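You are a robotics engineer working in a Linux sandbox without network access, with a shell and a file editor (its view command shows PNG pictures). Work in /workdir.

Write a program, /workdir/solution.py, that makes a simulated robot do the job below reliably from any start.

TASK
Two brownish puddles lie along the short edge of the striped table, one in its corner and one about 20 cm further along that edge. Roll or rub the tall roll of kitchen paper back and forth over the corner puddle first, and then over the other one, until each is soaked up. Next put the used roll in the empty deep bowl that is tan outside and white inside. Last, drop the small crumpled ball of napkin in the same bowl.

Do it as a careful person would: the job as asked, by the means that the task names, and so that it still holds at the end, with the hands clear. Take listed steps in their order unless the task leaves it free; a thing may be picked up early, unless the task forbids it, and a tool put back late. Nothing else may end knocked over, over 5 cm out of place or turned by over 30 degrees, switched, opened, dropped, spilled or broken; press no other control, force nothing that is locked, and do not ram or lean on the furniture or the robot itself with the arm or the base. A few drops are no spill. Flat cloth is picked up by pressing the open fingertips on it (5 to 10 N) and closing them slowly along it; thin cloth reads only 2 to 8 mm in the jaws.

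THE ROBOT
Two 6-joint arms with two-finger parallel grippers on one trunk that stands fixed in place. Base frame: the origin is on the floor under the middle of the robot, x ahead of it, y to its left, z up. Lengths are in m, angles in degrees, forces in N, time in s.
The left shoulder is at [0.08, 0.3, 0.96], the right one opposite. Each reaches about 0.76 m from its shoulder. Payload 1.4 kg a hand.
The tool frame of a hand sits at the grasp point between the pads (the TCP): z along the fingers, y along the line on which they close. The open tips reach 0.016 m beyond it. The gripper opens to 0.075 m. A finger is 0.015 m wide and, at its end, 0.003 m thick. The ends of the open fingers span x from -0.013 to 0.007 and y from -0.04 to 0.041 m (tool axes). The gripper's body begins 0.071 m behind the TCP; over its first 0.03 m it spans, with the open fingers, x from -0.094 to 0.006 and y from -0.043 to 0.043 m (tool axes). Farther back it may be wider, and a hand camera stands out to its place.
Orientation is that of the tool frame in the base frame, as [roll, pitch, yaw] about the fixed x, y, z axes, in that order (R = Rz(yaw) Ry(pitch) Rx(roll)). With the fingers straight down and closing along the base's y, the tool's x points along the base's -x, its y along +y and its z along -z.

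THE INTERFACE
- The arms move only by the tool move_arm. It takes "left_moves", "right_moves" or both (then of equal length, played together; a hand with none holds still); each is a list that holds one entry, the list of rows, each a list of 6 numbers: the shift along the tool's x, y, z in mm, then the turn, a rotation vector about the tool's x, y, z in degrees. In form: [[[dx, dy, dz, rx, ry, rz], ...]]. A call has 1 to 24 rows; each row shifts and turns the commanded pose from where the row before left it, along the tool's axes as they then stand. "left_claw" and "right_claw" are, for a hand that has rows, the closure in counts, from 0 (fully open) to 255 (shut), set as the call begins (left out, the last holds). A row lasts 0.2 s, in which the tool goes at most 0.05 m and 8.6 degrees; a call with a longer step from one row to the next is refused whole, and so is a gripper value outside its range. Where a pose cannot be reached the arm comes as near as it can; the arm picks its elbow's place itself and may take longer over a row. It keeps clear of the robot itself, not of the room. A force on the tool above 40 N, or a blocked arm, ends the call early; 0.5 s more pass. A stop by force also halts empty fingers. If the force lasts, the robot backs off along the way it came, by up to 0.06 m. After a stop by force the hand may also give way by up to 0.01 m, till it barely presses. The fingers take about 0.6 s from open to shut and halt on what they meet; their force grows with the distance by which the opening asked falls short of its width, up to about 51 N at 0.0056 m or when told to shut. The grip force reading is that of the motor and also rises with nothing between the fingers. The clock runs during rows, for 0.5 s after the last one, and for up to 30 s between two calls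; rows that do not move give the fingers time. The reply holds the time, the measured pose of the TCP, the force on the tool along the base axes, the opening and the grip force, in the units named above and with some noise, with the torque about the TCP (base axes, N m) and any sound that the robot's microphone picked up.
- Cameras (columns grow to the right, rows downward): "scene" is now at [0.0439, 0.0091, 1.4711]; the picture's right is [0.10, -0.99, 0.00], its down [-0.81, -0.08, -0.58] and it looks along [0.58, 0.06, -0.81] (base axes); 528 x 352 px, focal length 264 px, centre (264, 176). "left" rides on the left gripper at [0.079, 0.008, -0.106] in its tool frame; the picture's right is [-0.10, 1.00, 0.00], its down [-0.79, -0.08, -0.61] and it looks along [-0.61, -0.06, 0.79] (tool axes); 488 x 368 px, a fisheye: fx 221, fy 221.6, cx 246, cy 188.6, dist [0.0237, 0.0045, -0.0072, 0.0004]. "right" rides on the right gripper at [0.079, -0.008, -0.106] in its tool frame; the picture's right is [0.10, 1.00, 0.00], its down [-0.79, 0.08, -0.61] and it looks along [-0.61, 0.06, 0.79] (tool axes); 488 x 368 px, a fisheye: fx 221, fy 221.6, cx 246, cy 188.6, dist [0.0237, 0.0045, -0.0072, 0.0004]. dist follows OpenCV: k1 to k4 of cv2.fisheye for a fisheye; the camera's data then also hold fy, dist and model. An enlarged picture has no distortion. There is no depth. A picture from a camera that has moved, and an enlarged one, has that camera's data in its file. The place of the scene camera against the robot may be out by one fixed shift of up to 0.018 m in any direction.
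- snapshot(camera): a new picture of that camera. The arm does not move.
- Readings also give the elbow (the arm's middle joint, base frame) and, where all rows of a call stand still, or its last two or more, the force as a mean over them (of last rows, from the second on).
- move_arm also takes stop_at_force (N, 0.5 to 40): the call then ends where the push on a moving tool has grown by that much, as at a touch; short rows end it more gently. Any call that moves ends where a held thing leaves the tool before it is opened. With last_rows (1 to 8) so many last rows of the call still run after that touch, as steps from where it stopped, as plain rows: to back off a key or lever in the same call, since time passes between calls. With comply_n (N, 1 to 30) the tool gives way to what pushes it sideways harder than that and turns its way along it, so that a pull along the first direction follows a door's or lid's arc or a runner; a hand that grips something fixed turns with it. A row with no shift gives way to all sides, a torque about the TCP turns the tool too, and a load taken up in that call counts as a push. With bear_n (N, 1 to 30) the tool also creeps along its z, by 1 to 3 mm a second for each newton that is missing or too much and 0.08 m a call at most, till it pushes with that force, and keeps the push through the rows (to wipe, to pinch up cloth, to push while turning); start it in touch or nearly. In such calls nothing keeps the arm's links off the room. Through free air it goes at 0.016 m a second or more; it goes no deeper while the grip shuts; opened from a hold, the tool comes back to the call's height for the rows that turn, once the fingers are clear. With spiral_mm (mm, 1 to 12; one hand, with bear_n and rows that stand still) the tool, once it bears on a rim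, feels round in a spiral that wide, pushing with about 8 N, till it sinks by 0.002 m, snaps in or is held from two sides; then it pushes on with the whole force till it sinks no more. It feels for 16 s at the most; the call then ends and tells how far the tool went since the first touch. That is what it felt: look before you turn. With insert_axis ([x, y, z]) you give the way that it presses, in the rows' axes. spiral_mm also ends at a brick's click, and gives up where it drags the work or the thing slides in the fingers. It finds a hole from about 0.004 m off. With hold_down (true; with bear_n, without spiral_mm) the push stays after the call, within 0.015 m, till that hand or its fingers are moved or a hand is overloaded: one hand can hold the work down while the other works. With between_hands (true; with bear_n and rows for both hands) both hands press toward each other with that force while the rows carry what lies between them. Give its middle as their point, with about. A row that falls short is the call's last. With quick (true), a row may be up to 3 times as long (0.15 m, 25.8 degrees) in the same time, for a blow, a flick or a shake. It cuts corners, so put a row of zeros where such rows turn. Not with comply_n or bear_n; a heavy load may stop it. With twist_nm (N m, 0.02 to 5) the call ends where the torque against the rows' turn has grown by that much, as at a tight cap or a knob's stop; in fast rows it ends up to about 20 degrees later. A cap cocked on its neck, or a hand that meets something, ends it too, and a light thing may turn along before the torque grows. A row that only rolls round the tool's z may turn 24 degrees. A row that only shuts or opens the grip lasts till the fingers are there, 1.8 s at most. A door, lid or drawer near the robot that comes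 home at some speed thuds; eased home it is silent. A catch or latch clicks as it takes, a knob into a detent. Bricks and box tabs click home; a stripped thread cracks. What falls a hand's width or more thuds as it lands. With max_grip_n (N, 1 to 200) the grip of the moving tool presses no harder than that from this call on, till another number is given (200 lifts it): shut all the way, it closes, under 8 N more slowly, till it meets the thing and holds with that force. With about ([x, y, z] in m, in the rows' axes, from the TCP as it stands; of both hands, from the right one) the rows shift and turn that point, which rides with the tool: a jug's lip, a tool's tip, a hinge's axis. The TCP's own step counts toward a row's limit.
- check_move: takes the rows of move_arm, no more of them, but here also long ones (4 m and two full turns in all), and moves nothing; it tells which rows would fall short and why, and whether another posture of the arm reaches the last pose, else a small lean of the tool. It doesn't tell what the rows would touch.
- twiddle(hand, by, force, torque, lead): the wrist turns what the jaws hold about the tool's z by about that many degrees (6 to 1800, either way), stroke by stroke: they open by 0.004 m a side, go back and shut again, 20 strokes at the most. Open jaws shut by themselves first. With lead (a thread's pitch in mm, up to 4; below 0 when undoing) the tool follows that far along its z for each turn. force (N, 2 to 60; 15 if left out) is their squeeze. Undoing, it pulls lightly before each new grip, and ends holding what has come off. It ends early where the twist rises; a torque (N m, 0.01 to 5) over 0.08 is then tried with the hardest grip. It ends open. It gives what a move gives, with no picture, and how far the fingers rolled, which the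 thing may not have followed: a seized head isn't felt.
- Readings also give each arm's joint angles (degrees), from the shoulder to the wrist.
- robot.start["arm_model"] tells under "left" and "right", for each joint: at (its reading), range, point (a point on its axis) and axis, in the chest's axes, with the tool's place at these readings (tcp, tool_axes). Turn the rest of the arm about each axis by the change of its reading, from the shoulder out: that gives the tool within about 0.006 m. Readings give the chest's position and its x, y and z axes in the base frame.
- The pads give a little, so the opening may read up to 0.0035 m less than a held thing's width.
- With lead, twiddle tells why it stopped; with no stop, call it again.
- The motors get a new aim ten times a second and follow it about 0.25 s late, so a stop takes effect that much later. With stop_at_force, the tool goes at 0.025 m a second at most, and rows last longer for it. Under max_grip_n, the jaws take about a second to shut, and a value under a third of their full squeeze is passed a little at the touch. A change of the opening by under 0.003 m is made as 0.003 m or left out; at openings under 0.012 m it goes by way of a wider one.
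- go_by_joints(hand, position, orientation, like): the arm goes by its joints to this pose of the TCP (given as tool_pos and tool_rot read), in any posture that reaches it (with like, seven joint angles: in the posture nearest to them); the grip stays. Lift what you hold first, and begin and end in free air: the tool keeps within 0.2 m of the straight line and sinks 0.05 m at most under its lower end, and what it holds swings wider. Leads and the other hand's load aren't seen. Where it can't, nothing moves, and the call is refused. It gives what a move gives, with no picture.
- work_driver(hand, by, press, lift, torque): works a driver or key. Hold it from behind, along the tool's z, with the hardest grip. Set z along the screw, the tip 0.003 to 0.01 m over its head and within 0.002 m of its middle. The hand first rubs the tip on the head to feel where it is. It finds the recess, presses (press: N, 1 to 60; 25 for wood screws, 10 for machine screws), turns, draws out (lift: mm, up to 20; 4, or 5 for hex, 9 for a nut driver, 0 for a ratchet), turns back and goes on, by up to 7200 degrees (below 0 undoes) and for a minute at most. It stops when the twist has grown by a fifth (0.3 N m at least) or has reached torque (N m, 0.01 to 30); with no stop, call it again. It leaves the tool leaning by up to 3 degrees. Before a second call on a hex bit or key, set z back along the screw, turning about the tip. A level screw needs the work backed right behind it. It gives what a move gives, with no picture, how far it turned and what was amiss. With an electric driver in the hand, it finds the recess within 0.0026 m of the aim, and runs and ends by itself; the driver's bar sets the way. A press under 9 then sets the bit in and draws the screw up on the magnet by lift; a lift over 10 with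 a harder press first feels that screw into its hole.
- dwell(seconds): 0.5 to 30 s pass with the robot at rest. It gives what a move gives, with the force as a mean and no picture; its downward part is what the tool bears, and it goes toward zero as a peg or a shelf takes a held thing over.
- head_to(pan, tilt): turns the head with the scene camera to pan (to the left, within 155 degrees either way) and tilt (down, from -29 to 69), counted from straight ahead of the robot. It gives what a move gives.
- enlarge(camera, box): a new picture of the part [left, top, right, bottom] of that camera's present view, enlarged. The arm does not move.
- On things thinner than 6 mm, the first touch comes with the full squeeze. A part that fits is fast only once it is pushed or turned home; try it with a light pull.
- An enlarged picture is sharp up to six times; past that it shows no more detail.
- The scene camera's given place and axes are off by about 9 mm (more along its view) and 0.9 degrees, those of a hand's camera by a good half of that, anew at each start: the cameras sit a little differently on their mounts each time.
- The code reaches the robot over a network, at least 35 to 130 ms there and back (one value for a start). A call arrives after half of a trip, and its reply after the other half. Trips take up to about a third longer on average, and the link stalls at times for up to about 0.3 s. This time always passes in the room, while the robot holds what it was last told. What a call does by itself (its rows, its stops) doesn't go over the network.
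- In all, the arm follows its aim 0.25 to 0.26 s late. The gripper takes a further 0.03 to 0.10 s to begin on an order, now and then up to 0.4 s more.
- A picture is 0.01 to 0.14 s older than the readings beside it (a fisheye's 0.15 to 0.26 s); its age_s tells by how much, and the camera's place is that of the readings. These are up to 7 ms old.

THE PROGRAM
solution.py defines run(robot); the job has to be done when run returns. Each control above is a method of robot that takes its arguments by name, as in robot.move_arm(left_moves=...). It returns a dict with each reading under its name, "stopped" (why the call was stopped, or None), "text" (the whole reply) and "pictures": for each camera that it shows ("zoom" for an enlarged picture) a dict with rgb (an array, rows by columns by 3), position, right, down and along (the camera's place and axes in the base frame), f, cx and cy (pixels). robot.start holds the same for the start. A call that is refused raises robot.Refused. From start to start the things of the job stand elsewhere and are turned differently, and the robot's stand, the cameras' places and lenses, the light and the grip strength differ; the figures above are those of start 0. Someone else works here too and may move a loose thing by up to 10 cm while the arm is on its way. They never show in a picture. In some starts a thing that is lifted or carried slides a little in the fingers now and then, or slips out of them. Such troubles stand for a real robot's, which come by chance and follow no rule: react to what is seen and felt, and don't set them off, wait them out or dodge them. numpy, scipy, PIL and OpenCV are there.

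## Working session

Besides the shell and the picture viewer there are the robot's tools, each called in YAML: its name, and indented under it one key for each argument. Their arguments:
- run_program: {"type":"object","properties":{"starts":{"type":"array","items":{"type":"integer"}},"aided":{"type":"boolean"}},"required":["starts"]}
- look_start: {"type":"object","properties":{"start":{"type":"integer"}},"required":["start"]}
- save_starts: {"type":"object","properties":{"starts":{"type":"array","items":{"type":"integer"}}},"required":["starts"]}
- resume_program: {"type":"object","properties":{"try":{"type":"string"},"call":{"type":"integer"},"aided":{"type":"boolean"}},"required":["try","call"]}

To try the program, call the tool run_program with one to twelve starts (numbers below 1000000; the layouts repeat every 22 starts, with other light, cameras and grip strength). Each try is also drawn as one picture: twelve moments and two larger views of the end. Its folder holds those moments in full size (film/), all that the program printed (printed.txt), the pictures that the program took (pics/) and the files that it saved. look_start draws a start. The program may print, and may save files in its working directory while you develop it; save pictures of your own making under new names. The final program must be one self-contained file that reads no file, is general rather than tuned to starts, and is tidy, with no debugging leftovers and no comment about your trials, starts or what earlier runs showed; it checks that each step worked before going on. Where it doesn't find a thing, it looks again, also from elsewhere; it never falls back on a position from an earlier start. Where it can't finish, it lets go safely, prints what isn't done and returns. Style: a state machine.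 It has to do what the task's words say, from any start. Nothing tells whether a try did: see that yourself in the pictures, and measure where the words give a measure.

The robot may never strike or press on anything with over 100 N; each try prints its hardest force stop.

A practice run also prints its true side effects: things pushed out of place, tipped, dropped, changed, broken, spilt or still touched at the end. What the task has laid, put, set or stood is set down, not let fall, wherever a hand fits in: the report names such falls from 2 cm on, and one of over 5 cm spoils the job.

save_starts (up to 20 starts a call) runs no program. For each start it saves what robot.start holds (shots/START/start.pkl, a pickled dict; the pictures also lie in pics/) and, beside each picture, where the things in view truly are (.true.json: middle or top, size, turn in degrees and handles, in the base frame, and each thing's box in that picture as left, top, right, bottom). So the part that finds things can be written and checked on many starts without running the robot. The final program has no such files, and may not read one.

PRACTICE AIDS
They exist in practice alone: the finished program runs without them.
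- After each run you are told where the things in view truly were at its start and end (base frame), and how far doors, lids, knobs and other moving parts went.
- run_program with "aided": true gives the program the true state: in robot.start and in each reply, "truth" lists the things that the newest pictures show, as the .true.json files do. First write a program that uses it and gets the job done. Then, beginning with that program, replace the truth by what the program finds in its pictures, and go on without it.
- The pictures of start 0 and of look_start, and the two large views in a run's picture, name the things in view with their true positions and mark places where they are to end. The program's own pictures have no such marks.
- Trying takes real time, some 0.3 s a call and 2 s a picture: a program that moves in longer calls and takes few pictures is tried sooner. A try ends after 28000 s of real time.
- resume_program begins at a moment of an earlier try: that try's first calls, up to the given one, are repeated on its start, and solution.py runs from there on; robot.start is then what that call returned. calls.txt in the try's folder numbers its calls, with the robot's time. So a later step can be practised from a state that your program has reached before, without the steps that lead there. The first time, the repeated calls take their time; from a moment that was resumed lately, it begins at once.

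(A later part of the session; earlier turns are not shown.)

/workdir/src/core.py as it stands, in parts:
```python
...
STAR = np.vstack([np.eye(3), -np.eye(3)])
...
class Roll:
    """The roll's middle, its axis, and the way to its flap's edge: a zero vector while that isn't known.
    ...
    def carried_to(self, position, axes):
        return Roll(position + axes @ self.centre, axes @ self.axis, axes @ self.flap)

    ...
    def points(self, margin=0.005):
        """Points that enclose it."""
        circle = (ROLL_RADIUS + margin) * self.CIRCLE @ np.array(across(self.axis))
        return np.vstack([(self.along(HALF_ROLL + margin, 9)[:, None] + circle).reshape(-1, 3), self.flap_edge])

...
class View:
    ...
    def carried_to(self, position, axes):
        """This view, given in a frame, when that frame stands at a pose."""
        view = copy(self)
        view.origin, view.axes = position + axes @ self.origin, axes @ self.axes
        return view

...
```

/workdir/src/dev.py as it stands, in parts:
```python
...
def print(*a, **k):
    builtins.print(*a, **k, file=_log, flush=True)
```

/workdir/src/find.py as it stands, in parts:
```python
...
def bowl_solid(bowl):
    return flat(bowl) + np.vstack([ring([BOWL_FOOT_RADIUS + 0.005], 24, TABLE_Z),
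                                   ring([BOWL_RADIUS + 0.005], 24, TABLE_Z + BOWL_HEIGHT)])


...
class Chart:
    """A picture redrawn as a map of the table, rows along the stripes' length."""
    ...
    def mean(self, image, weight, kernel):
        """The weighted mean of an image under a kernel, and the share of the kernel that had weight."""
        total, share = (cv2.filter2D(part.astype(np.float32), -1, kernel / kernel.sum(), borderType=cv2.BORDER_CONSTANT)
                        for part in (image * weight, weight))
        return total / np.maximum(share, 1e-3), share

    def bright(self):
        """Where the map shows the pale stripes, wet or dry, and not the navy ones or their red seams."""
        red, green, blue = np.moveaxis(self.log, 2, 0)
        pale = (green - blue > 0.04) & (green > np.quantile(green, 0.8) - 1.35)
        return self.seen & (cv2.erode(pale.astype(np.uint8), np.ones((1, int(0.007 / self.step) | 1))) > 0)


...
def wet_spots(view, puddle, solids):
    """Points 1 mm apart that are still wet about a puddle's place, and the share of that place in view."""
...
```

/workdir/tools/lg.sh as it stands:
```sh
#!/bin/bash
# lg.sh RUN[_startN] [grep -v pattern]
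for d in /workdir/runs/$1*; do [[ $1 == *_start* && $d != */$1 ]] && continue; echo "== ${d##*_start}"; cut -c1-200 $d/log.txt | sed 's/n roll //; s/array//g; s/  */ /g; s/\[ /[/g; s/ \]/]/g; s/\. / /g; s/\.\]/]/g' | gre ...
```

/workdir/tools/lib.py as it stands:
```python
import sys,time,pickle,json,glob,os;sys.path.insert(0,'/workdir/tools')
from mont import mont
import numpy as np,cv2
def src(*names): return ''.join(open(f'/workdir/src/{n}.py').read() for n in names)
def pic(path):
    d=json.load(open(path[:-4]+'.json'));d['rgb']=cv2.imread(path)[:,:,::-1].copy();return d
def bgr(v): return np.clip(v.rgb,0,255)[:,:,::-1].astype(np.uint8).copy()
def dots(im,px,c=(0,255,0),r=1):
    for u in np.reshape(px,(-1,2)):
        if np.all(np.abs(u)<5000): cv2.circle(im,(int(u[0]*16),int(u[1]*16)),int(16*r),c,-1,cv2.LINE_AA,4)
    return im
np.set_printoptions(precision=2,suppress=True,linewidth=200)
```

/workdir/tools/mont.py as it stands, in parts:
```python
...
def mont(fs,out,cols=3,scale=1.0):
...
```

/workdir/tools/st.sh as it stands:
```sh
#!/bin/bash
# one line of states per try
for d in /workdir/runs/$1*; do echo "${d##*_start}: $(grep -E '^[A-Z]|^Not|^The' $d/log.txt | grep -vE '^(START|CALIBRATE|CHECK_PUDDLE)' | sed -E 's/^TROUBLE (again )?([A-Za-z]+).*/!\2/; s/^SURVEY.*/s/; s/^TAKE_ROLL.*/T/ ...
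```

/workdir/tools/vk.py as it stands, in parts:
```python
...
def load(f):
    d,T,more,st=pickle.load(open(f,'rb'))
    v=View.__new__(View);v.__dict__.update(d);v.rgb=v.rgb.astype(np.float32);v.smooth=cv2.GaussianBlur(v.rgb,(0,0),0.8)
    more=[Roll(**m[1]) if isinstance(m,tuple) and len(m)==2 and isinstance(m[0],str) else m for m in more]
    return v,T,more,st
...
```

run_program:
  starts: [65,87,73,76,77,78,70,83,66,67,68,69]
  aided: true

```text
start 65: the program ran to its end; ended at 290 s after 261 calls; force stops 0; side effects: none; picture: runs/028_start65/film.png
truly, at the start (base frame, m): kitchen roll middle [0.728, -0.027, 0.949], turned -171.0 degrees; enamel bowl middle [0.59, -0.18, 0.915], turned -90.0 degrees; crumpled napkin middle [0.637, -0.01, 0.87], turned 86.0 degrees; dough crate middle [0.675, -0.445, 0.896], turned -86.0 degrees; dough crate lid middle [0.675, -0.445, 0.945], turned -86.0 degrees; striped cloth middle [0.678, -0.44, 0.946], its own corners [[0.447, -0.287, 0.933], [0.483, -0.62, 0.925], [0.893, -0.589, 0.928], [0.864, -0.273, 0.908]], 92% lying open
truly, at the end (base frame, m): kitchen roll middle [0.577, -0.176, 0.953], turned 39.0 degrees; enamel bowl middle [0.59, -0.18, 0.915], turned -90.0 degrees; crumpled napkin middle [0.59, -0.126, 0.871], turned 123.0 degrees; dough crate middle [0.675, -0.445, 0.896], turned -86.0 degrees; dough crate lid middle [0.675, -0.445, 0.945], turned -86.0 degrees; striped cloth middle [0.678, -0.44, 0.946], its own corners [[0.447, -0.287, 0.933], [0.483, -0.62, 0.925], [0.893, -0.589, 0.928], [0.864, -0.273, 0.908]], 92% lying open
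truly, parts that move: red storage box latch turns from 0 (shut) to 80 (open) degrees: -0 at the start, -0 to -0 on the way, -0 at the end

start 87: the program ran to its end; ended at 358 s after 317 calls; force stops 0; side effects: none; picture: runs/028_start87/film.png
truly, at the start (base frame, m): kitchen roll middle [0.728, -0.027, 0.949], turned -171.0 degrees; enamel bowl middle [0.59, -0.18, 0.915], turned -90.0 degrees; crumpled napkin middle [0.637, -0.01, 0.87], turned 86.0 degrees; dough crate middle [0.675, -0.445, 0.896], turned -86.0 degrees; dough crate lid middle [0.675, -0.445, 0.945], turned -86.0 degrees; striped cloth middle [0.678, -0.44, 0.946], its own corners [[0.447, -0.287, 0.933], [0.483, -0.62, 0.925], [0.893, -0.589, 0.928], [0.864, -0.273, 0.908]], 92% lying open
truly, at the end (base frame, m): kitchen roll middle [0.578, -0.183, 0.953], turned 31.0 degrees; enamel bowl middle [0.59, -0.18, 0.915], turned -90.0 degrees; crumpled napkin middle [0.611, -0.138, 0.872], turned 63.0 degrees; dough crate middle [0.675, -0.445, 0.896], turned -86.0 degrees; dough crate lid middle [0.675, -0.445, 0.945], turned -86.0 degrees; striped cloth middle [0.678, -0.44, 0.946], its own corners [[0.447, -0.287, 0.933], [0.483, -0.62, 0.925], [0.893, -0.589, 0.928], [0.864, -0.273, 0.908]], 92% lying open
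truly, parts that move: red storage box latch turns from 0 (shut) to 80 (open) degrees: -0 at the start, -0 to -0 on the way, -0 at the end

start 73: the program ran to its end; ended at 274 s after 214 calls; force stops 0; side effects: none; picture: runs/028_start73/film.png
truly, at the start (base frame, m): kitchen roll middle [0.635, 0.199, 0.949], turned -46.0 degrees; enamel bowl middle [0.49, -0.18, 0.915], turned -90.0 degrees; crumpled napkin middle [0.623, -0.13, 0.87], turned -84.0 degrees; striped cloth middle [0.578, -0.44, 0.946], its own corners [[0.347, -0.287, 0.933], [0.383, -0.62, 0.925], [0.793, -0.589, 0.928], [0.764, -0.273, 0.908]], 92% lying open; dough crate middle [0.575, -0.445, 0.896], turned -86.0 degrees
truly, at the end (base frame, m): kitchen roll middle [0.496, -0.157, 0.953], turned -48.0 degrees; enamel bowl middle [0.49, -0.18, 0.915], turned -91.0 degrees; crumpled napkin middle [0.471, -0.228, 0.874], turned -47.0 degrees; striped cloth middle [0.578, -0.44, 0.946], its own corners [[0.347, -0.287, 0.933], [0.383, -0.62, 0.925], [0.793, -0.589, 0.928], [0.764, -0.273, 0.908]], 92% lying open; dough crate middle [0.575, -0.445, 0.896], turned -86.0 degrees
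truly, parts that move: red storage box latch turns from 0 (shut) to 80 (open) degrees: -0 at the start, -0 to -0 on the way, -0 at the end; red storage box lid turns from 0 (shut) to 110 (open) degrees: -0 at the start, -0 to -0 on the way, -0 at the end

start 76: the program ran to its end; ended at 352 s after 303 calls; force stops 0; side effects: none; picture: runs/028_start76/film.png
truly, at the start (base frame, m): kitchen roll middle [0.793, 0.126, 0.949], turned -104.0 degrees; enamel bowl middle [0.59, -0.13, 0.915], turned -90.0 degrees; crumpled napkin middle [0.758, -0.059, 0.87], turned 177.0 degrees; dough crate middle [0.675, -0.395, 0.896], turned -86.0 degrees; dough crate lid middle [0.675, -0.395, 0.945], turned -86.0 degrees; striped cloth middle [0.678, -0.39, 0.946], its own corners [[0.447, -0.237, 0.933], [0.483, -0.57, 0.925], [0.893, -0.539, 0.928], [0.864, -0.223, 0.908]], 92% lying open
truly, at the end (base frame, m): kitchen roll middle [0.581, -0.125, 0.953], turned 26.0 degrees; enamel bowl middle [0.59, -0.13, 0.915], turned -90.0 degrees; crumpled napkin middle [0.61, -0.08, 0.877], turned -57.0 degrees; dough crate middle [0.675, -0.395, 0.896], turned -86.0 degrees; dough crate lid middle [0.675, -0.395, 0.945], turned -86.0 degrees; striped cloth middle [0.678, -0.39, 0.946], its own corners [[0.447, -0.237, 0.933], [0.483, -0.57, 0.925], [0.893, -0.539, 0.928], [0.864, -0.223, 0.908]], 92% lying open
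truly, parts that move: red storage box latch turns from 0 (shut) to 80 (open) degrees: -0 at the start, -0 to -0 on the way, -0 at the end; red storage box lid turns from 0 (shut) to 110 (open) degrees: -0 at the start, -0 to -0 on the way, -0 at the end

start 77: the program ran to its end; ended at 339 s after 267 calls; force stops 0; side effects: none; picture: runs/028_start77/film.png
truly, at the start (base frame, m): kitchen roll middle [0.795, 0.103, 0.949], turned 114.0 degrees; enamel bowl middle [0.59, -0.23, 0.915], turned -90.0 degrees; crumpled napkin middle [0.76, -0.161, 0.87], turned -115.0 degrees; dough crate middle [0.675, -0.495, 0.896], turned -86.0 degrees; dough crate lid middle [0.675, -0.495, 0.945], turned -86.0 degrees; striped cloth middle [0.678, -0.49, 0.946], its own corners [[0.447, -0.337, 0.933], [0.483, -0.67, 0.925], [0.893, -0.639, 0.928], [0.864, -0.323, 0.908]], 92% lying open
truly, at the end (base frame, m): kitchen roll middle [0.557, -0.198, 0.956], turned 24.0 degrees; enamel bowl middle [0.59, -0.23, 0.915], turned -90.0 degrees; dough crate middle [0.675, -0.495, 0.896], turned -86.0 degrees; dough crate lid middle [0.675, -0.495, 0.945], turned -86.0 degrees; striped cloth middle [0.678, -0.49, 0.946], its own corners [[0.447, -0.337, 0.933], [0.483, -0.67, 0.925], [0.893, -0.639, 0.928], [0.864, -0.323, 0.908]], 92% lying open
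truly, parts that move: red storage box latch turns from 0 (shut) to 80 (open) degrees: -0 at the start, -0 to -0 on the way, -0 at the end; red storage box lid turns from 0 (shut) to 110 (open) degrees: -0 at the start, -0 to -0 on the way, -0 at the end

start 78: the program ran to its end; ended at 301 s after 262 calls; force stops 0; side effects: none; picture: runs/028_start78/film.png
truly, at the start (base frame, m): kitchen roll middle [0.727, 0.164, 0.949], turned -162.0 degrees; enamel bowl middle [0.59, -0.23, 0.915], turned -90.0 degrees; crumpled napkin middle [0.752, -0.033, 0.87], turned 48.0 degrees; dough crate middle [0.675, -0.495, 0.896], turned -86.0 degrees; dough crate lid middle [0.675, -0.495, 0.945], turned -86.0 degrees; striped cloth middle [0.678, -0.49, 0.946], its own corners [[0.447, -0.337, 0.933], [0.483, -0.67, 0.925], [0.893, -0.639, 0.928], [0.864, -0.323, 0.908]], 92% lying open
truly, at the end (base frame, m): kitchen roll middle [0.557, -0.197, 0.957], turned 27.0 degrees; enamel bowl middle [0.59, -0.23, 0.915], turned -90.0 degrees; crumpled napkin middle [0.643, -0.244, 0.873], turned 110.0 degrees; dough crate middle [0.675, -0.495, 0.896], turned -86.0 degrees; dough crate lid middle [0.675, -0.495, 0.945], turned -86.0 degrees; striped cloth middle [0.678, -0.49, 0.946], its own corners [[0.447, -0.337, 0.933], [0.483, -0.67, 0.925], [0.893, -0.639, 0.928], [0.864, -0.323, 0.908]], 92% lying open
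truly, parts that move: red storage box latch turns from 0 (shut) to 80 (open) degrees: -0 at the start, -0 to -0 on the way, -0 at the end; red storage box lid turns from 0 (shut) to 110 (open) degrees: -0 at the start, -0 to -0 on the way, -0 at the end

start 70: the program ran to its end; ended at 231 s after 201 calls; force stops 0; side effects: none; picture: runs/028_start70/film.png
truly, at the start (base frame, m): kitchen roll middle [0.581, 0.142, 0.949], turned 99.0 degrees; enamel bowl middle [0.54, -0.13, 0.915], turned -90.0 degrees; crumpled napkin middle [0.626, 0.034, 0.87], turned 95.0 degrees; dough crate middle [0.625, -0.395, 0.896], turned -86.0 degrees; dough crate lid middle [0.625, -0.395, 0.945], turned -86.0 degrees; striped cloth middle [0.628, -0.39, 0.946], its own corners [[0.397, -0.237, 0.933], [0.433, -0.57, 0.925], [0.843, -0.539, 0.928], [0.814, -0.223, 0.908]], 92% lying open
truly, at the end (base frame, m): kitchen roll middle [0.532, -0.132, 0.953], turned 22.0 degrees; enamel bowl middle [0.54, -0.13, 0.915], turned -90.0 degrees; crumpled napkin middle [0.584, -0.133, 0.876], turned 146.0 degrees; dough crate middle [0.625, -0.395, 0.896], turned -86.0 degrees; dough crate lid middle [0.625, -0.395, 0.945], turned -86.0 degrees; striped cloth middle [0.628, -0.39, 0.946], its own corners [[0.397, -0.237, 0.933], [0.433, -0.57, 0.925], [0.843, -0.539, 0.928], [0.814, -0.223, 0.908]], 92% lying open
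truly, parts that move: red storage box latch turns from 0 (shut) to 80 (open) degrees: -0 at the start, -0 to -0 on the way, -0 at the end

start 83: the program ran to its end; ended at 278 s after 230 calls; force stops 0; side effects: none; picture: runs/028_start83/film.png
truly, at the start (base frame, m): kitchen roll middle [0.709, -0.011, 0.949], turned 28.0 degrees; enamel bowl middle [0.54, -0.23, 0.915], turned -90.0 degrees; crumpled napkin middle [0.692, -0.106, 0.87], turned -149.0 degrees; dough crate middle [0.625, -0.495, 0.896], turned -86.0 degrees; dough crate lid middle [0.625, -0.495, 0.945], turned -86.0 degrees; striped cloth middle [0.628, -0.49, 0.946], its own corners [[0.397, -0.337, 0.933], [0.433, -0.67, 0.925], [0.843, -0.639, 0.928], [0.814, -0.323, 0.908]], 92% lying open
truly, at the end (base frame, m): kitchen roll middle [0.525, -0.228, 0.953], turned 20.0 degrees; enamel bowl middle [0.54, -0.23, 0.915], turned -90.0 degrees; crumpled napkin middle [0.573, -0.198, 0.873], turned 116.0 degrees; dough crate middle [0.625, -0.495, 0.896], turned -86.0 degrees; dough crate lid middle [0.625, -0.495, 0.945], turned -86.0 degrees; striped cloth middle [0.628, -0.49, 0.946], its own corners [[0.397, -0.337, 0.933], [0.433, -0.67, 0.925], [0.843, -0.639, 0.928], [0.814, -0.323, 0.908]], 92% lying open
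truly, parts that move: red storage box latch turns from 0 (shut) to 80 (open) degrees: -0 at the start, -0 to -0 on the way, -0 at the end; red storage box lid turns from 0 (shut) to 110 (open) degrees: -0 at the start, -0 to -0 on the way, -0 at the end

start 66: the program ran to its end; ended at 263 s after 215 calls; force stops 0; side effects: none; picture: runs/028_start66/film.png
truly, at the start (base frame, m): kitchen roll middle [0.679, 0.254, 0.949], turned 12.0 degrees; enamel bowl middle [0.54, -0.13, 0.915], turned -90.0 degrees; crumpled napkin middle [0.723, 0.008, 0.87], turned -10.0 degrees; dough crate middle [0.625, -0.395, 0.896], turned -86.0 degrees; dough crate lid middle [0.625, -0.395, 0.945], turned -86.0 degrees; striped cloth middle [0.628, -0.39, 0.946], its own corners [[0.397, -0.237, 0.933], [0.433, -0.57, 0.925], [0.843, -0.539, 0.928], [0.814, -0.223, 0.908]], 92% lying open
truly, at the end (base frame, m): kitchen roll middle [0.531, -0.121, 0.953], turned -3.0 degrees; enamel bowl middle [0.54, -0.13, 0.915], turned -90.0 degrees; crumpled napkin middle [0.588, -0.138, 0.875], turned -130.0 degrees; dough crate middle [0.625, -0.395, 0.896], turned -86.0 degrees; dough crate lid middle [0.625, -0.395, 0.945], turned -86.0 degrees; striped cloth middle [0.628, -0.39, 0.946], its own corners [[0.397, -0.237, 0.933], [0.433, -0.57, 0.925], [0.843, -0.539, 0.928], [0.814, -0.223, 0.908]], 92% lying open
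truly, parts that move: red storage box latch turns from 0 (shut) to 80 (open) degrees: -0 at the start, -0 to -0 on the way, -0 at the end; red storage box lid turns from 0 (shut) to 110 (open) degrees: -0 at the start, -0 to -0 on the way, -0 at the end

start 67: the program ran to its end; ended at 537 s after 356 calls; force stops 0; side effects: none; picture: runs/028_start67/film.png
truly, at the start (base frame, m): kitchen roll middle [0.709, 0.099, 0.949], turned -30.0 degrees; enamel bowl middle [0.54, -0.13, 0.915], turned -90.0 degrees; crumpled napkin middle [0.691, -0.03, 0.87], turned -158.0 degrees; dough crate middle [0.625, -0.395, 0.896], turned -86.0 degrees; dough crate lid middle [0.625, -0.395, 0.945], turned -86.0 degrees; striped cloth middle [0.628, -0.39, 0.946], its own corners [[0.397, -0.237, 0.933], [0.433, -0.57, 0.925], [0.843, -0.539, 0.928], [0.814, -0.223, 0.908]], 92% lying open
truly, at the end (base frame, m): kitchen roll middle [0.62, 0.172, 0.949], turned 55.0 degrees; enamel bowl middle [0.54, -0.13, 0.915], turned -90.0 degrees; crumpled napkin middle [0.691, -0.03, 0.87], turned -158.0 degrees; dough crate middle [0.625, -0.395, 0.896], turned -86.0 degrees; dough crate lid middle [0.625, -0.395, 0.945], turned -86.0 degrees; striped cloth middle [0.628, -0.39, 0.946], its own corners [[0.397, -0.237, 0.933], [0.433, -0.57, 0.925], [0.843, -0.539, 0.928], [0.814, -0.223, 0.908]], 92% lying open
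truly, parts that move: red storage box latch turns from 0 (shut) to 80 (open) degrees: -0 at the start, -0 to -0 on the way, -0 at the end; red storage box lid turns from 0 (shut) to 110 (open) degrees: -0 at the start, -0 to -0 on the way, -0 at the end

start 68: the program ran to its end; ended at 185 s after 145 calls; force stops 0; side effects: none; picture: runs/028_start68/film.png
truly, at the start (base frame, m): kitchen roll middle [0.733, 0.137, 0.949], turned 65.0 degrees; enamel bowl middle [0.54, -0.18, 0.915], turned -90.0 degrees; crumpled napkin middle [0.639, 0.122, 0.87], turned -43.0 degrees; dough crate middle [0.625, -0.445, 0.896], turned -86.0 degrees; dough crate lid middle [0.625, -0.445, 0.945], turned -86.0 degrees; striped cloth middle [0.628, -0.44, 0.946], its own corners [[0.397, -0.287, 0.933], [0.433, -0.62, 0.925], [0.843, -0.589, 0.928], [0.814, -0.273, 0.908]], 92% lying open
truly, at the end (base frame, m): kitchen roll middle [0.541, -0.175, 0.953], turned 29.0 degrees; enamel bowl middle [0.54, -0.18, 0.915], turned -90.0 degrees; crumpled napkin middle [0.548, -0.232, 0.874], turned 20.0 degrees; dough crate middle [0.625, -0.445, 0.896], turned -86.0 degrees; dough crate lid middle [0.625, -0.445, 0.945], turned -86.0 degrees; striped cloth middle [0.628, -0.44, 0.946], its own corners [[0.397, -0.287, 0.933], [0.433, -0.62, 0.925], [0.843, -0.589, 0.928], [0.814, -0.273, 0.908]], 92% lying open
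truly, parts that move: red storage box latch turns from 0 (shut) to 80 (open) degrees: -0 at the start, -0 to -0 on the way, -0 at the end; red storage box lid turns from 0 (shut) to 110 (open) degrees: -0 at the start, -0 to -0 on the way, -0 at the end

start 69: the program ran to its end; ended at 217 s after 181 calls; force stops 0; side effects: none; picture: runs/028_start69/film.png
truly, at the start (base frame, m): kitchen roll middle [0.604, 0.133, 0.949], turned 99.0 degrees; enamel bowl middle [0.54, -0.18, 0.915], turned -90.0 degrees; crumpled napkin middle [0.641, -0.016, 0.87], turned 104.0 degrees; dough crate middle [0.625, -0.445, 0.896], turned -86.0 degrees; striped cloth middle [0.627, -0.439, 0.946], its own corners [[0.396, -0.291, 0.926], [0.431, -0.621, 0.929], [0.844, -0.589, 0.931], [0.815, -0.273, 0.907]], 92% lying open
truly, at the end (base frame, m): kitchen roll middle [0.523, -0.185, 0.953], turned 22.0 degrees; enamel bowl middle [0.54, -0.18, 0.915], turned -90.0 degrees; crumpled napkin middle [0.584, -0.161, 0.874], turned 61.0 degrees; dough crate middle [0.625, -0.445, 0.896], turned -86.0 degrees; striped cloth middle [0.627, -0.439, 0.946], its own corners [[0.396, -0.291, 0.926], [0.431, -0.621, 0.929], [0.844, -0.589, 0.931], [0.815, -0.273, 0.908]], 92% lying open
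truly, parts that move: red storage box latch turns from 0 (shut) to 80 (open) degrees: -0 at the start, -0 to -0 on the way, -0 at the end
```

```bash
cd /workdir; tools/st.sh 028; tools/lg.sh 028_start67 'standing|off |  bowl |puddles|napkin' | head -130
```

```text
65: s s T G s T G s T rub rub K K STOW s N D 
66: s s T rub rub rub K K K STOW s N D 
67: s s T G s T rub rub rub rub rub rub rub rub rub rub rub rub rub Not done: the corner puddle is not soaked up Not done: the second puddle is not soaked up Not done: the roll is not in the bowl Not done: the napkin is not in the bowl 
68: s s T rub rub K STOW s N D 
69: s s T rub rub rub K K STOW s N D 
70: s s T rub rub K G s T K STOW s N D 
73: s s T rub rub rub K K K STOW s N D 
76: s s T G s T G s T rub rub K K K K STOW s N D 
77: s s T G s T rub rub K K K K STOW s N D 
78: s s T G s T G s T rub rub K K K STOW s N D 
83: s s T G s T rub rub K K K STOW s N D 
87: s s T G s T G s T rub rub K K STOW G s T STOW s N D 
== 67
START 0
SURVEY 3
 bowl [0.52 -0.128 0.85] 0.88 err [-23 -0]
 see roll [0.683 0.093 0.949] [-0.002 -0.004 1] 0.47 err [-26 -6]
CALIBRATE 5
 rim fits [0.42 0.56 0.58 0.58 0.37 0.33 0.29]
 study bowl [0.545 -0.123 0.98] err [5 7] cal -3.8 0.7
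 puddle 4231 2246 rel [-52 391]
 shift [6.262 5.056 10.113] [0.013 -0.462 0.845] [-0.8 -0.3 -0.3 0.6 0.4 -0.5] cal -3.8 0.7
SURVEY 18
 bowl [0.544 -0.12 0.85] 0.89 err [2 9]
 see roll [0.71 0.11 0.949] [-0.004 -0.003 1] 0.47 err [1 11]
TAKE_ROLL 19
 plan [0 0 1] [0.857 -0.454 -0.242] pitch 14 spare 0.016
 near [0.707 0.098 1.048] [0.099 1.078 -0.01] 0.4
 near [0.709 0.095 1.05] [0.127 0.257 -0.001] 0.51
 flap err (6, -60) bearing -43
 sunk False [-0.1 0.3 -3.4]
 true [0.709, 0.099, 0.949] tilt 0 in hand [85.3 3.3 17.6]
 hold [84.5 1.6 18.6] 0.0554
REGRIP 46
 ~ 47 IN HAND [88 4 16] -> [84 1 18] tilt 1 gap 0.0554
 see hold 1.3 0.25
 check hold -3 pitch 14 depth 18 False err [1 -0 -4]
 turn 55 -43
 ~ 54 IN HAND [84 1 18] -> [87 3 22] tilt 2 gap 0.0554
SURVEY 62
 bowl [0.536 -0.12 0.85] 0.89 err [2 9]
 see roll [0.594 0.181 0.949] [0.009 0.005 1] 0.41 err [1 11]
TAKE_ROLL 65
 plan [0 0 1] [0.863 -0.187 -0.469] pitch 28 spare 0.086
 near [0.593 0.171 1.048] [0.377 0.449 -0.003] 0.46
 near [0.592 0.168 1.049] [0.469 0.71 -0.006] 0.47
 flap err (3, 9) bearing 10
 sunk True [-0.5 -0.6 0.9]
 true [0.593, 0.17, 0.949] tilt 0 in hand [67.6 3.5 34.4]
 hold [67.1 1.7 33.3] 0.0502
RUB 96
 check hold -3 pitch 28 depth 29 True err [3 2 -3]
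 touched -0.0032 -0.004
CHECK_PUDDLE 122
 see bowl [0.542 -0.121 0.85] 0.84 err [2 9]
 wet 0 0.81 []
 wet 979 1.0 [([-56., 2]), ([15., -1]), ([14., -47]), ([55., 2])]
RUB 127
 check hold 0 pitch 28 depth 29 True err [3 2 -3]
 touched -0.0034 -0.008
CHECK_PUDDLE 157
 see bowl [0.543 -0.121 0.85] 0.84 err [3 9]
 wet 0 0.82 []
 wet 733 1.0 [([-55., 2]), ([11., -1]), ([-27., -53])]
RUB 163
 check hold 2 pitch 28 depth 31 True err [5 1 -2]
 touched -0.0015 -0.004
CHECK_PUDDLE 188
 see bowl [0.543 -0.121 0.85] 0.84 err [3 9]
 wet 0 0.79 []
 wet 900 1.0 [([-54., 2]), ([11., -2]), ([-23., -56]), ([58., 2])]
RUB 193
 check hold -1 pitch 28 depth 30 True err [5 2 -3]
 touched -0.0022 -0.004
CHECK_PUDDLE 223
 see bowl [0.542 -0.121 0.85] 0.85 err [2 9]
 wet 0 0.79 []
 wet 745 1.0 [([-54., 2]), ([11., -2])]
RUB 228
 check hold 1 pitch 28 depth 30 True err [5 1 -2]
 touched -0.002 -0.004
CHECK_PUDDLE 248
 see bowl [0.543 -0.121 0.85] 0.84 err [3 9]
 wet 0 0.77 []
 wet 865 1.0 [([-55., 2]), ([13., -1]), ([-27., -50]), ([54., 7])]
RUB 254
 check hold 0 pitch 28 depth 30 True err [5 1 -2]
 touched -0.0017 -0.0
CHECK_PUDDLE 283
 see bowl [0.543 -0.121 0.85] 0.84 err [3 9]
 wet 0 0.79 []
 wet 861 1.0 [([-55., 2]), ([14., 0]), ([-25., -53])]
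RUB 289
 check hold 1 pitch 28 depth 31 True err [6 1 -2]
 touched -0.0011 0.0
CHECK_PUDDLE 312
 see bowl [0.542 -0.121 0.85] 0.84 err [2 9]
 wet 0 0.77 []
 wet 1091 1.0 [([-54., 2]), ([14., -0]), ([-29., -52]), ([46., 6])]
RUB 318
 check hold 0 pitch 28 depth 30 True err [6 1 -3]
 touched -0.0016 0.0
 ~ 340 IN HAND [70 1 32] -> [70 -2 28] tilt 2 gap 0.0502
CHECK_PUDDLE 346
 see bowl [0.543 -0.121 0.85] 0.84 err [3 9]
 wet 0 0.79 []
 wet 1136 1.0 [([-52., 2]), ([18., -0]), ([-32., -50]), ([59., 4])]
RUB 352
 check hold 0 pitch 28 depth 30 True err [6 1 -2]
 touched -0.0015 0.0
CHECK_PUDDLE 381
 see bowl [0.542 -0.121 0.85] 0.84 err [2 9]
 wet 0 0.8 []
 wet 1280 1.0 [([-53., 2]), ([16., -0]), ([-30., -51]), ([54., 3])]
RUB 386
 check hold 0 pitch 28 depth 30 True err [6 1 -3]
 touched -0.0014 0.0
CHECK_PUDDLE 415
 see bowl [0.543 -0.121 0.85] 0.85 err [3 9]
 wet 0 0.8 []
 wet 1151 1.0 [([-52., 2]), ([15., -1]), ([-28., -51]), ([60., 4])]
RUB 421
 check hold 0 pitch 28 depth 30 True err [6 1 -3]
 touched -0.0016 0.004
CHECK_PUDDLE 449
 see bowl [0.543 -0.121 0.85] 0.85 err [3 9]
 wet 0 0.8 []
 wet 1107 1.0 [([-51., 1]), ([14., -1]), ([-24., -51]), ([57., 3])]
RUB 455
 check hold 1 pitch 28 depth 31 True err [7 1 -2]
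 touched -0.001 0.004
CHECK_PUDDLE 483
 see bowl [0.542 -0.121 0.85] 0.85 err [2 9]
 wet 0 0.78 []
 wet 1390 1.0 [([-50., 2]), ([18., 1]), ([-28., -53]), ([59., 4])]
RUB 488
 check hold 0 pitch 28 depth 30 True err [6 1 -3]
 touched -0.0014 0.004
 see hold 9.9 0.16
 check hold -2 pitch 18 depth 28 False err [-3 5 -2]
 turn 5 11
 ~ 528 IN HAND [70 -2 28] -> [71 3 28] tilt 7 gap 0.0498
```

```bash
cd /workdir/tools; cat t25.py; cat vk.py; ls ../runs/028_start67/*wet*.pkl | head
```

```text
from vk import *
ims=[]
for d in sorted(glob.glob('/workdir/runs/'+sys.argv[1]+'*')):
    counts=[int(l.split()[1]) for l in open(d+'/log.txt') if l.startswith('  wet')]
    for f,n in zip(sorted(glob.glob(d+'/*_wet.pkl')),counts):
        if n==0: continue
        v,T,m,st=load(f); pts,_=wet_spots(v,m[0],[bowl_solid(st['bowl'])]); ch,wet=wet_spots.last
        im=np.clip(np.exp(ch.log)-5,0,255)[::-1,::-1,::-1].astype(np.uint8).copy(); im=cv2.resize(im,None,fx=1.5,fy=1.5)
        w=cv2.resize(wet[::-1,::-1].astype(np.uint8),im.shape[1::-1]); w=cv2.dilate(w,np.ones((9,9)))
        im[cv2.morphologyEx(w,cv2.MORPH_GRADIENT,np.ones((2,2)))>0]=(0,255,0)
        cv2.putText(im,'%s %s %d'%(d.split('start')[-1],f[-12:-8],n),(3,16),0,0.5,(0,255,255),1); ims.append(im)
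mont(ims,'/workdir/view/m.png',6,1)
# vk.py COLS SCALE files(.pkl) -> view/m.png with true napkin circled
import sys;sys.path.insert(0,'/workdir/tools')
from lib import *
exec(src('core','arm','rollfit','find','napkin'))
def load(f):
    d,T,more,st=pickle.load(open(f,'rb'))
    v=View.__new__(View);v.__dict__.update(d);v.rgb=v.rgb.astype(np.float32);v.smooth=cv2.GaussianBlur(v.rgb,(0,0),0.8)
    more=[Roll(**m[1]) if isinstance(m,tuple) and len(m)==2 and isinstance(m[0],str) else m for m in more]
    return v,T,more,st
if __name__=='__main__':
    ims=[]
    for f in sys.argv[3:]:
        v,T,more,st=load(f);im=bgr(v)
        if 'crumpled napkin' in T:
            c=np.array(T['crumpled napkin']['centre']);face=np.array(across(unit(c-v.origin)))
            dots(im,v.project(c+ring([0.04],16)[:,:2]@face),(255,0,255),1)
        cv2.putText(im,f.split('start')[-1][:-4],(3,14),0,0.5,(0,255,255),1);ims.append(im)
    mont(ims,'/workdir/view/m.png',int(sys.argv[1]),float(sys.argv[2]))
../runs/028_start67/v022_wet.pkl
../runs/028_start67/v023_wet.pkl
../runs/028_start67/v026_wet.pkl
../runs/028_start67/v027_wet.pkl
../runs/028_start67/v030_wet.pkl
../runs/028_start67/v031_wet.pkl
../runs/028_start67/v034_wet.pkl
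../runs/028_start67/v035_wet.pkl
../runs/028_start67/v038_wet.pkl
../runs/028_start67/v039_wet.pkl
```

```bash
cd /workdir/tools; python3 vk.py 3 1 ../runs/028_start67/v022_wet.pkl ../runs/028_start67/v023_wet.pkl ../runs/028_start67/v027_wet.pkl ../runs/028_start67/*spud.pkl ../runs/028_start67/*hpud.pkl ../runs/028_start67/v039_wet.pkl; cp ../view/m.png ../view/m1.png; python3 t25.py 028
```

```text
(no output)
```

View /workdir/view/m1.png

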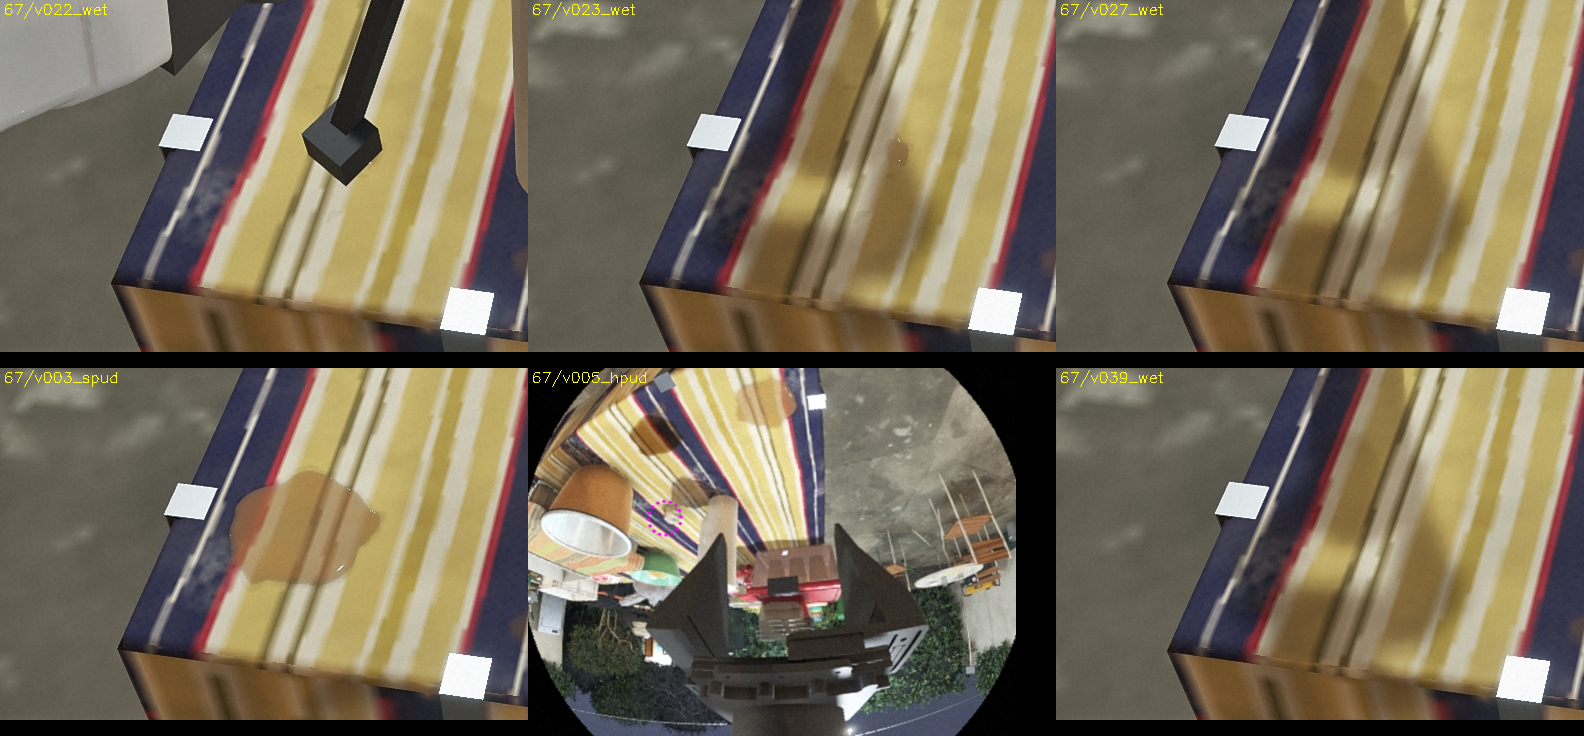

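View /workdir/view/m.png

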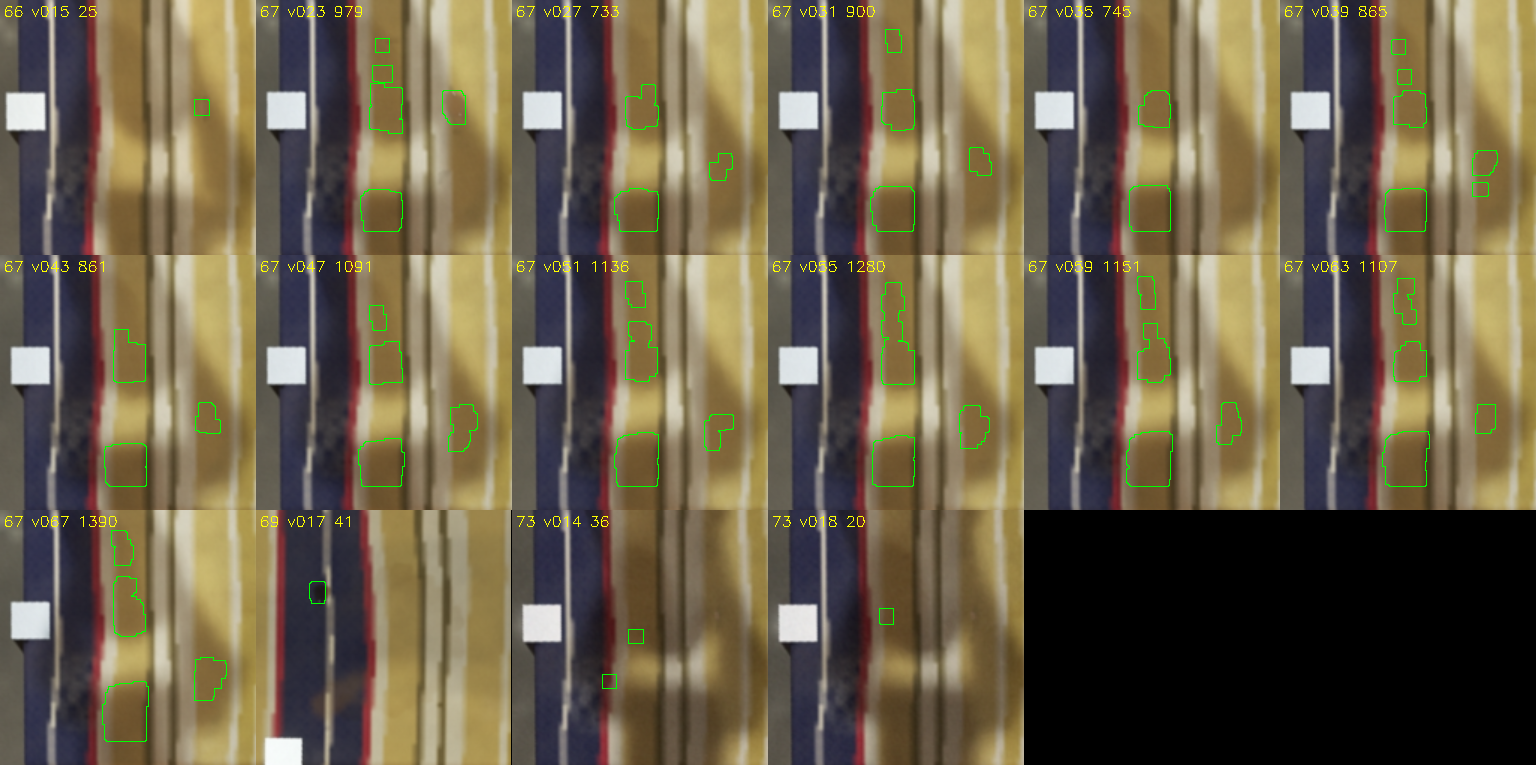

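```bash
cd /workdir/tools; ls ../runs/02[3-8]*/*_wet.pkl | wc -l; ls ../runs/02[3-8]*/*pud.pkl | wc -l
cat > t28.py <<'E'
from vk import *
# scatter of brown against red for some wet views
fs=['../runs/028_start67/v023_wet.pkl','../runs/028_start73/v014_wet.pkl','../runs/028_start66/v015_wet.pkl']+glob.glob('../runs/028_start67/*spud.pkl')+glob.glob('../runs/028_start73/*spud.pkl')+glob.glob('../runs/028_start66/*spud.pkl')
ims=[]
for f in fs:
    v,T,m,st=load(f); p=m[0]
    ch=Chart(v,p[:2]-0.085,p[:2]+0.085,0.001,[]); b=ch.bright()
    near=np.linalg.norm(ch.points-p,axis=-1)<0.055
    im=np.full((300,400,3),255,np.uint8)
    for mask,col in ((b&~near,(255,0,0)),(b&near,(0,0,255))):
        x=((ch.log[...,0][mask]-4)*250).astype(int).clip(0,399); y=(300-(ch.brown[mask]-0.25)*700).astype(int).clip(0,299)
        im[y[::2],x[::2]]=col
    pic=cv2.resize(np.clip(np.exp(ch.log)-5,0,255)[::-1,::-1,::-1].astype(np.uint8),(120,120)); im[180:,:120]=pic
    ims.append(im)
mont(ims,'/workdir/view/m.png',3,1)
E
python3 t28.py
```

```text
153
40
```

View /workdir/view/m.png

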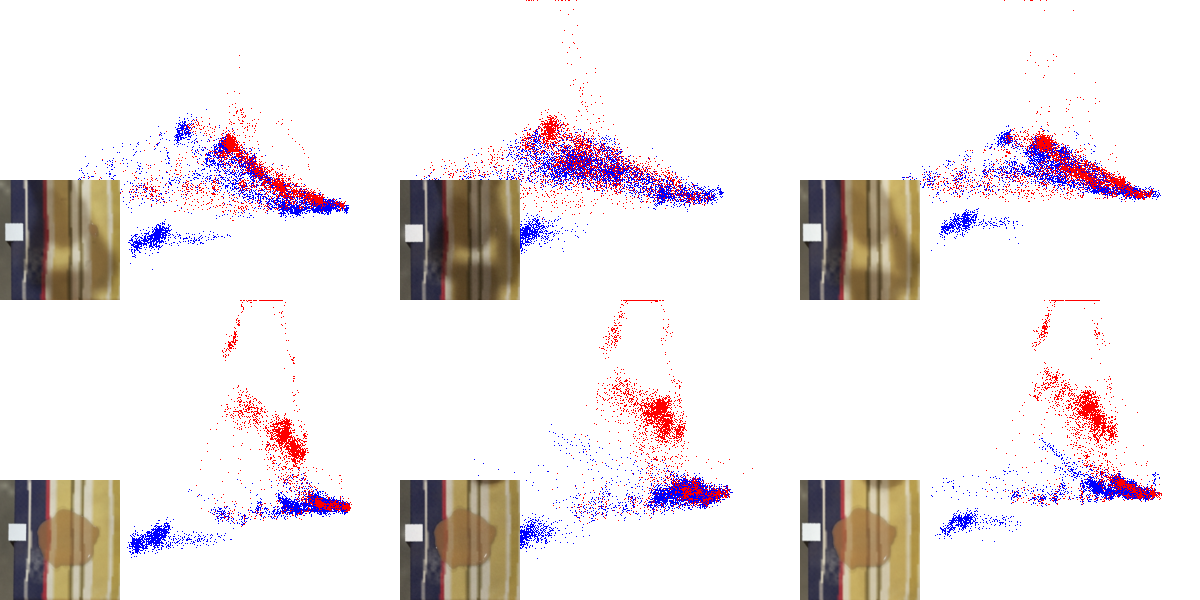

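```bash
cd /workdir/tools; cat > t29.py <<'E'
from vk import *
def wet2(view,puddle,solids,k=0.22,th=0.04):
    chart = Chart(view, puddle[:2] - 0.085, puddle[:2] + 0.085, 0.001, solids)
    near = np.linalg.norm(chart.points - puddle, axis=-1) < 0.068
    bright, seen = chart.bright(), cv2.erode(chart.seen.astype(np.uint8), np.ones((15, 15))) > 0
    b=chart.brown+k*chart.log[...,0]
    dry = np.quantile(b[bright&~near], 0.8)
    stripes = np.median(chart.log, axis=0)
    red, _, blue = np.moveaxis(chart.log - stripes, 2, 0)
    navy = stripes[:, 2] - stripes[:, 0] > 0.1
    wet = seen & near & np.where(navy, (blue < -0.4) & (red < 0.1), bright & (b > dry + th))
    wet = cv2.morphologyEx(wet.astype(np.uint8), cv2.MORPH_OPEN, np.ones((4, 4))) > 0
    return chart,wet,b-dry
ims=[]
k,th=float(sys.argv[2]),float(sys.argv[3])
for f in sorted(glob.glob('/workdir/runs/02[3-9]*/*_'+sys.argv[1]+'.pkl')):
    if '028_start67' in f and 'wet' in f and f[-11:-8]>'027': continue
    v,T,m,st=load(f); sol=[bowl_solid(st['bowl'])] if 'hpud' not in f else []
    if 'wet' in f:
        p,a=st['pose']; balls=np.array([[83, 0, -112, 23], [42, 0, -125, 18], [-44, 0, -105, 52], [-44, 0, -166, 45],[-8, 44, -45, 16], [-8, -44, -45, 16]])/1000
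        sol+=[((p+balls[:,:3]@a.T)[:,None]+1.15*balls[:,3,None,None]*STAR).reshape(-1,3), Roll(**st['hold']).carried_to(p,a).points()]
    old=len(wet_spots(v,m[0],sol)[0]); ch,wet,b=wet2(v,m[0],sol,k,th); n=wet.sum()
    if 'pud' in f: print(f[-26:],old,n, ((ch.points[wet].mean(0)-wet_spots(v,m[0],sol)[0].mean(0))*1000).round(1)[:2] if n else '')
    if not (n or old): continue
    im=np.clip(np.exp(ch.log)-5,0,255)[::-1,::-1,::-1].astype(np.uint8).copy(); im=cv2.resize(im,None,fx=1.2,fy=1.2)
    w=cv2.resize(wet[::-1,::-1].astype(np.uint8),im.shape[1::-1]); w=cv2.dilate(w,np.ones((9,9)))
    im[cv2.morphologyEx(w,cv2.MORPH_GRADIENT,np.ones((2,2)))>0]=(0,255,0)
    cv2.putText(im,'%s %s %d>%d'%(f.split('start')[-1].split('/')[0],f.split('/')[-1][1:4],old,n),(3,16),0,0.5,(0,255,255),1); ims.append(im)
print(len(ims))
mont(ims,'/workdir/view/m.png',8,1)
E
python3 t29.py wet 0.2 0.035
```

```text
25
```

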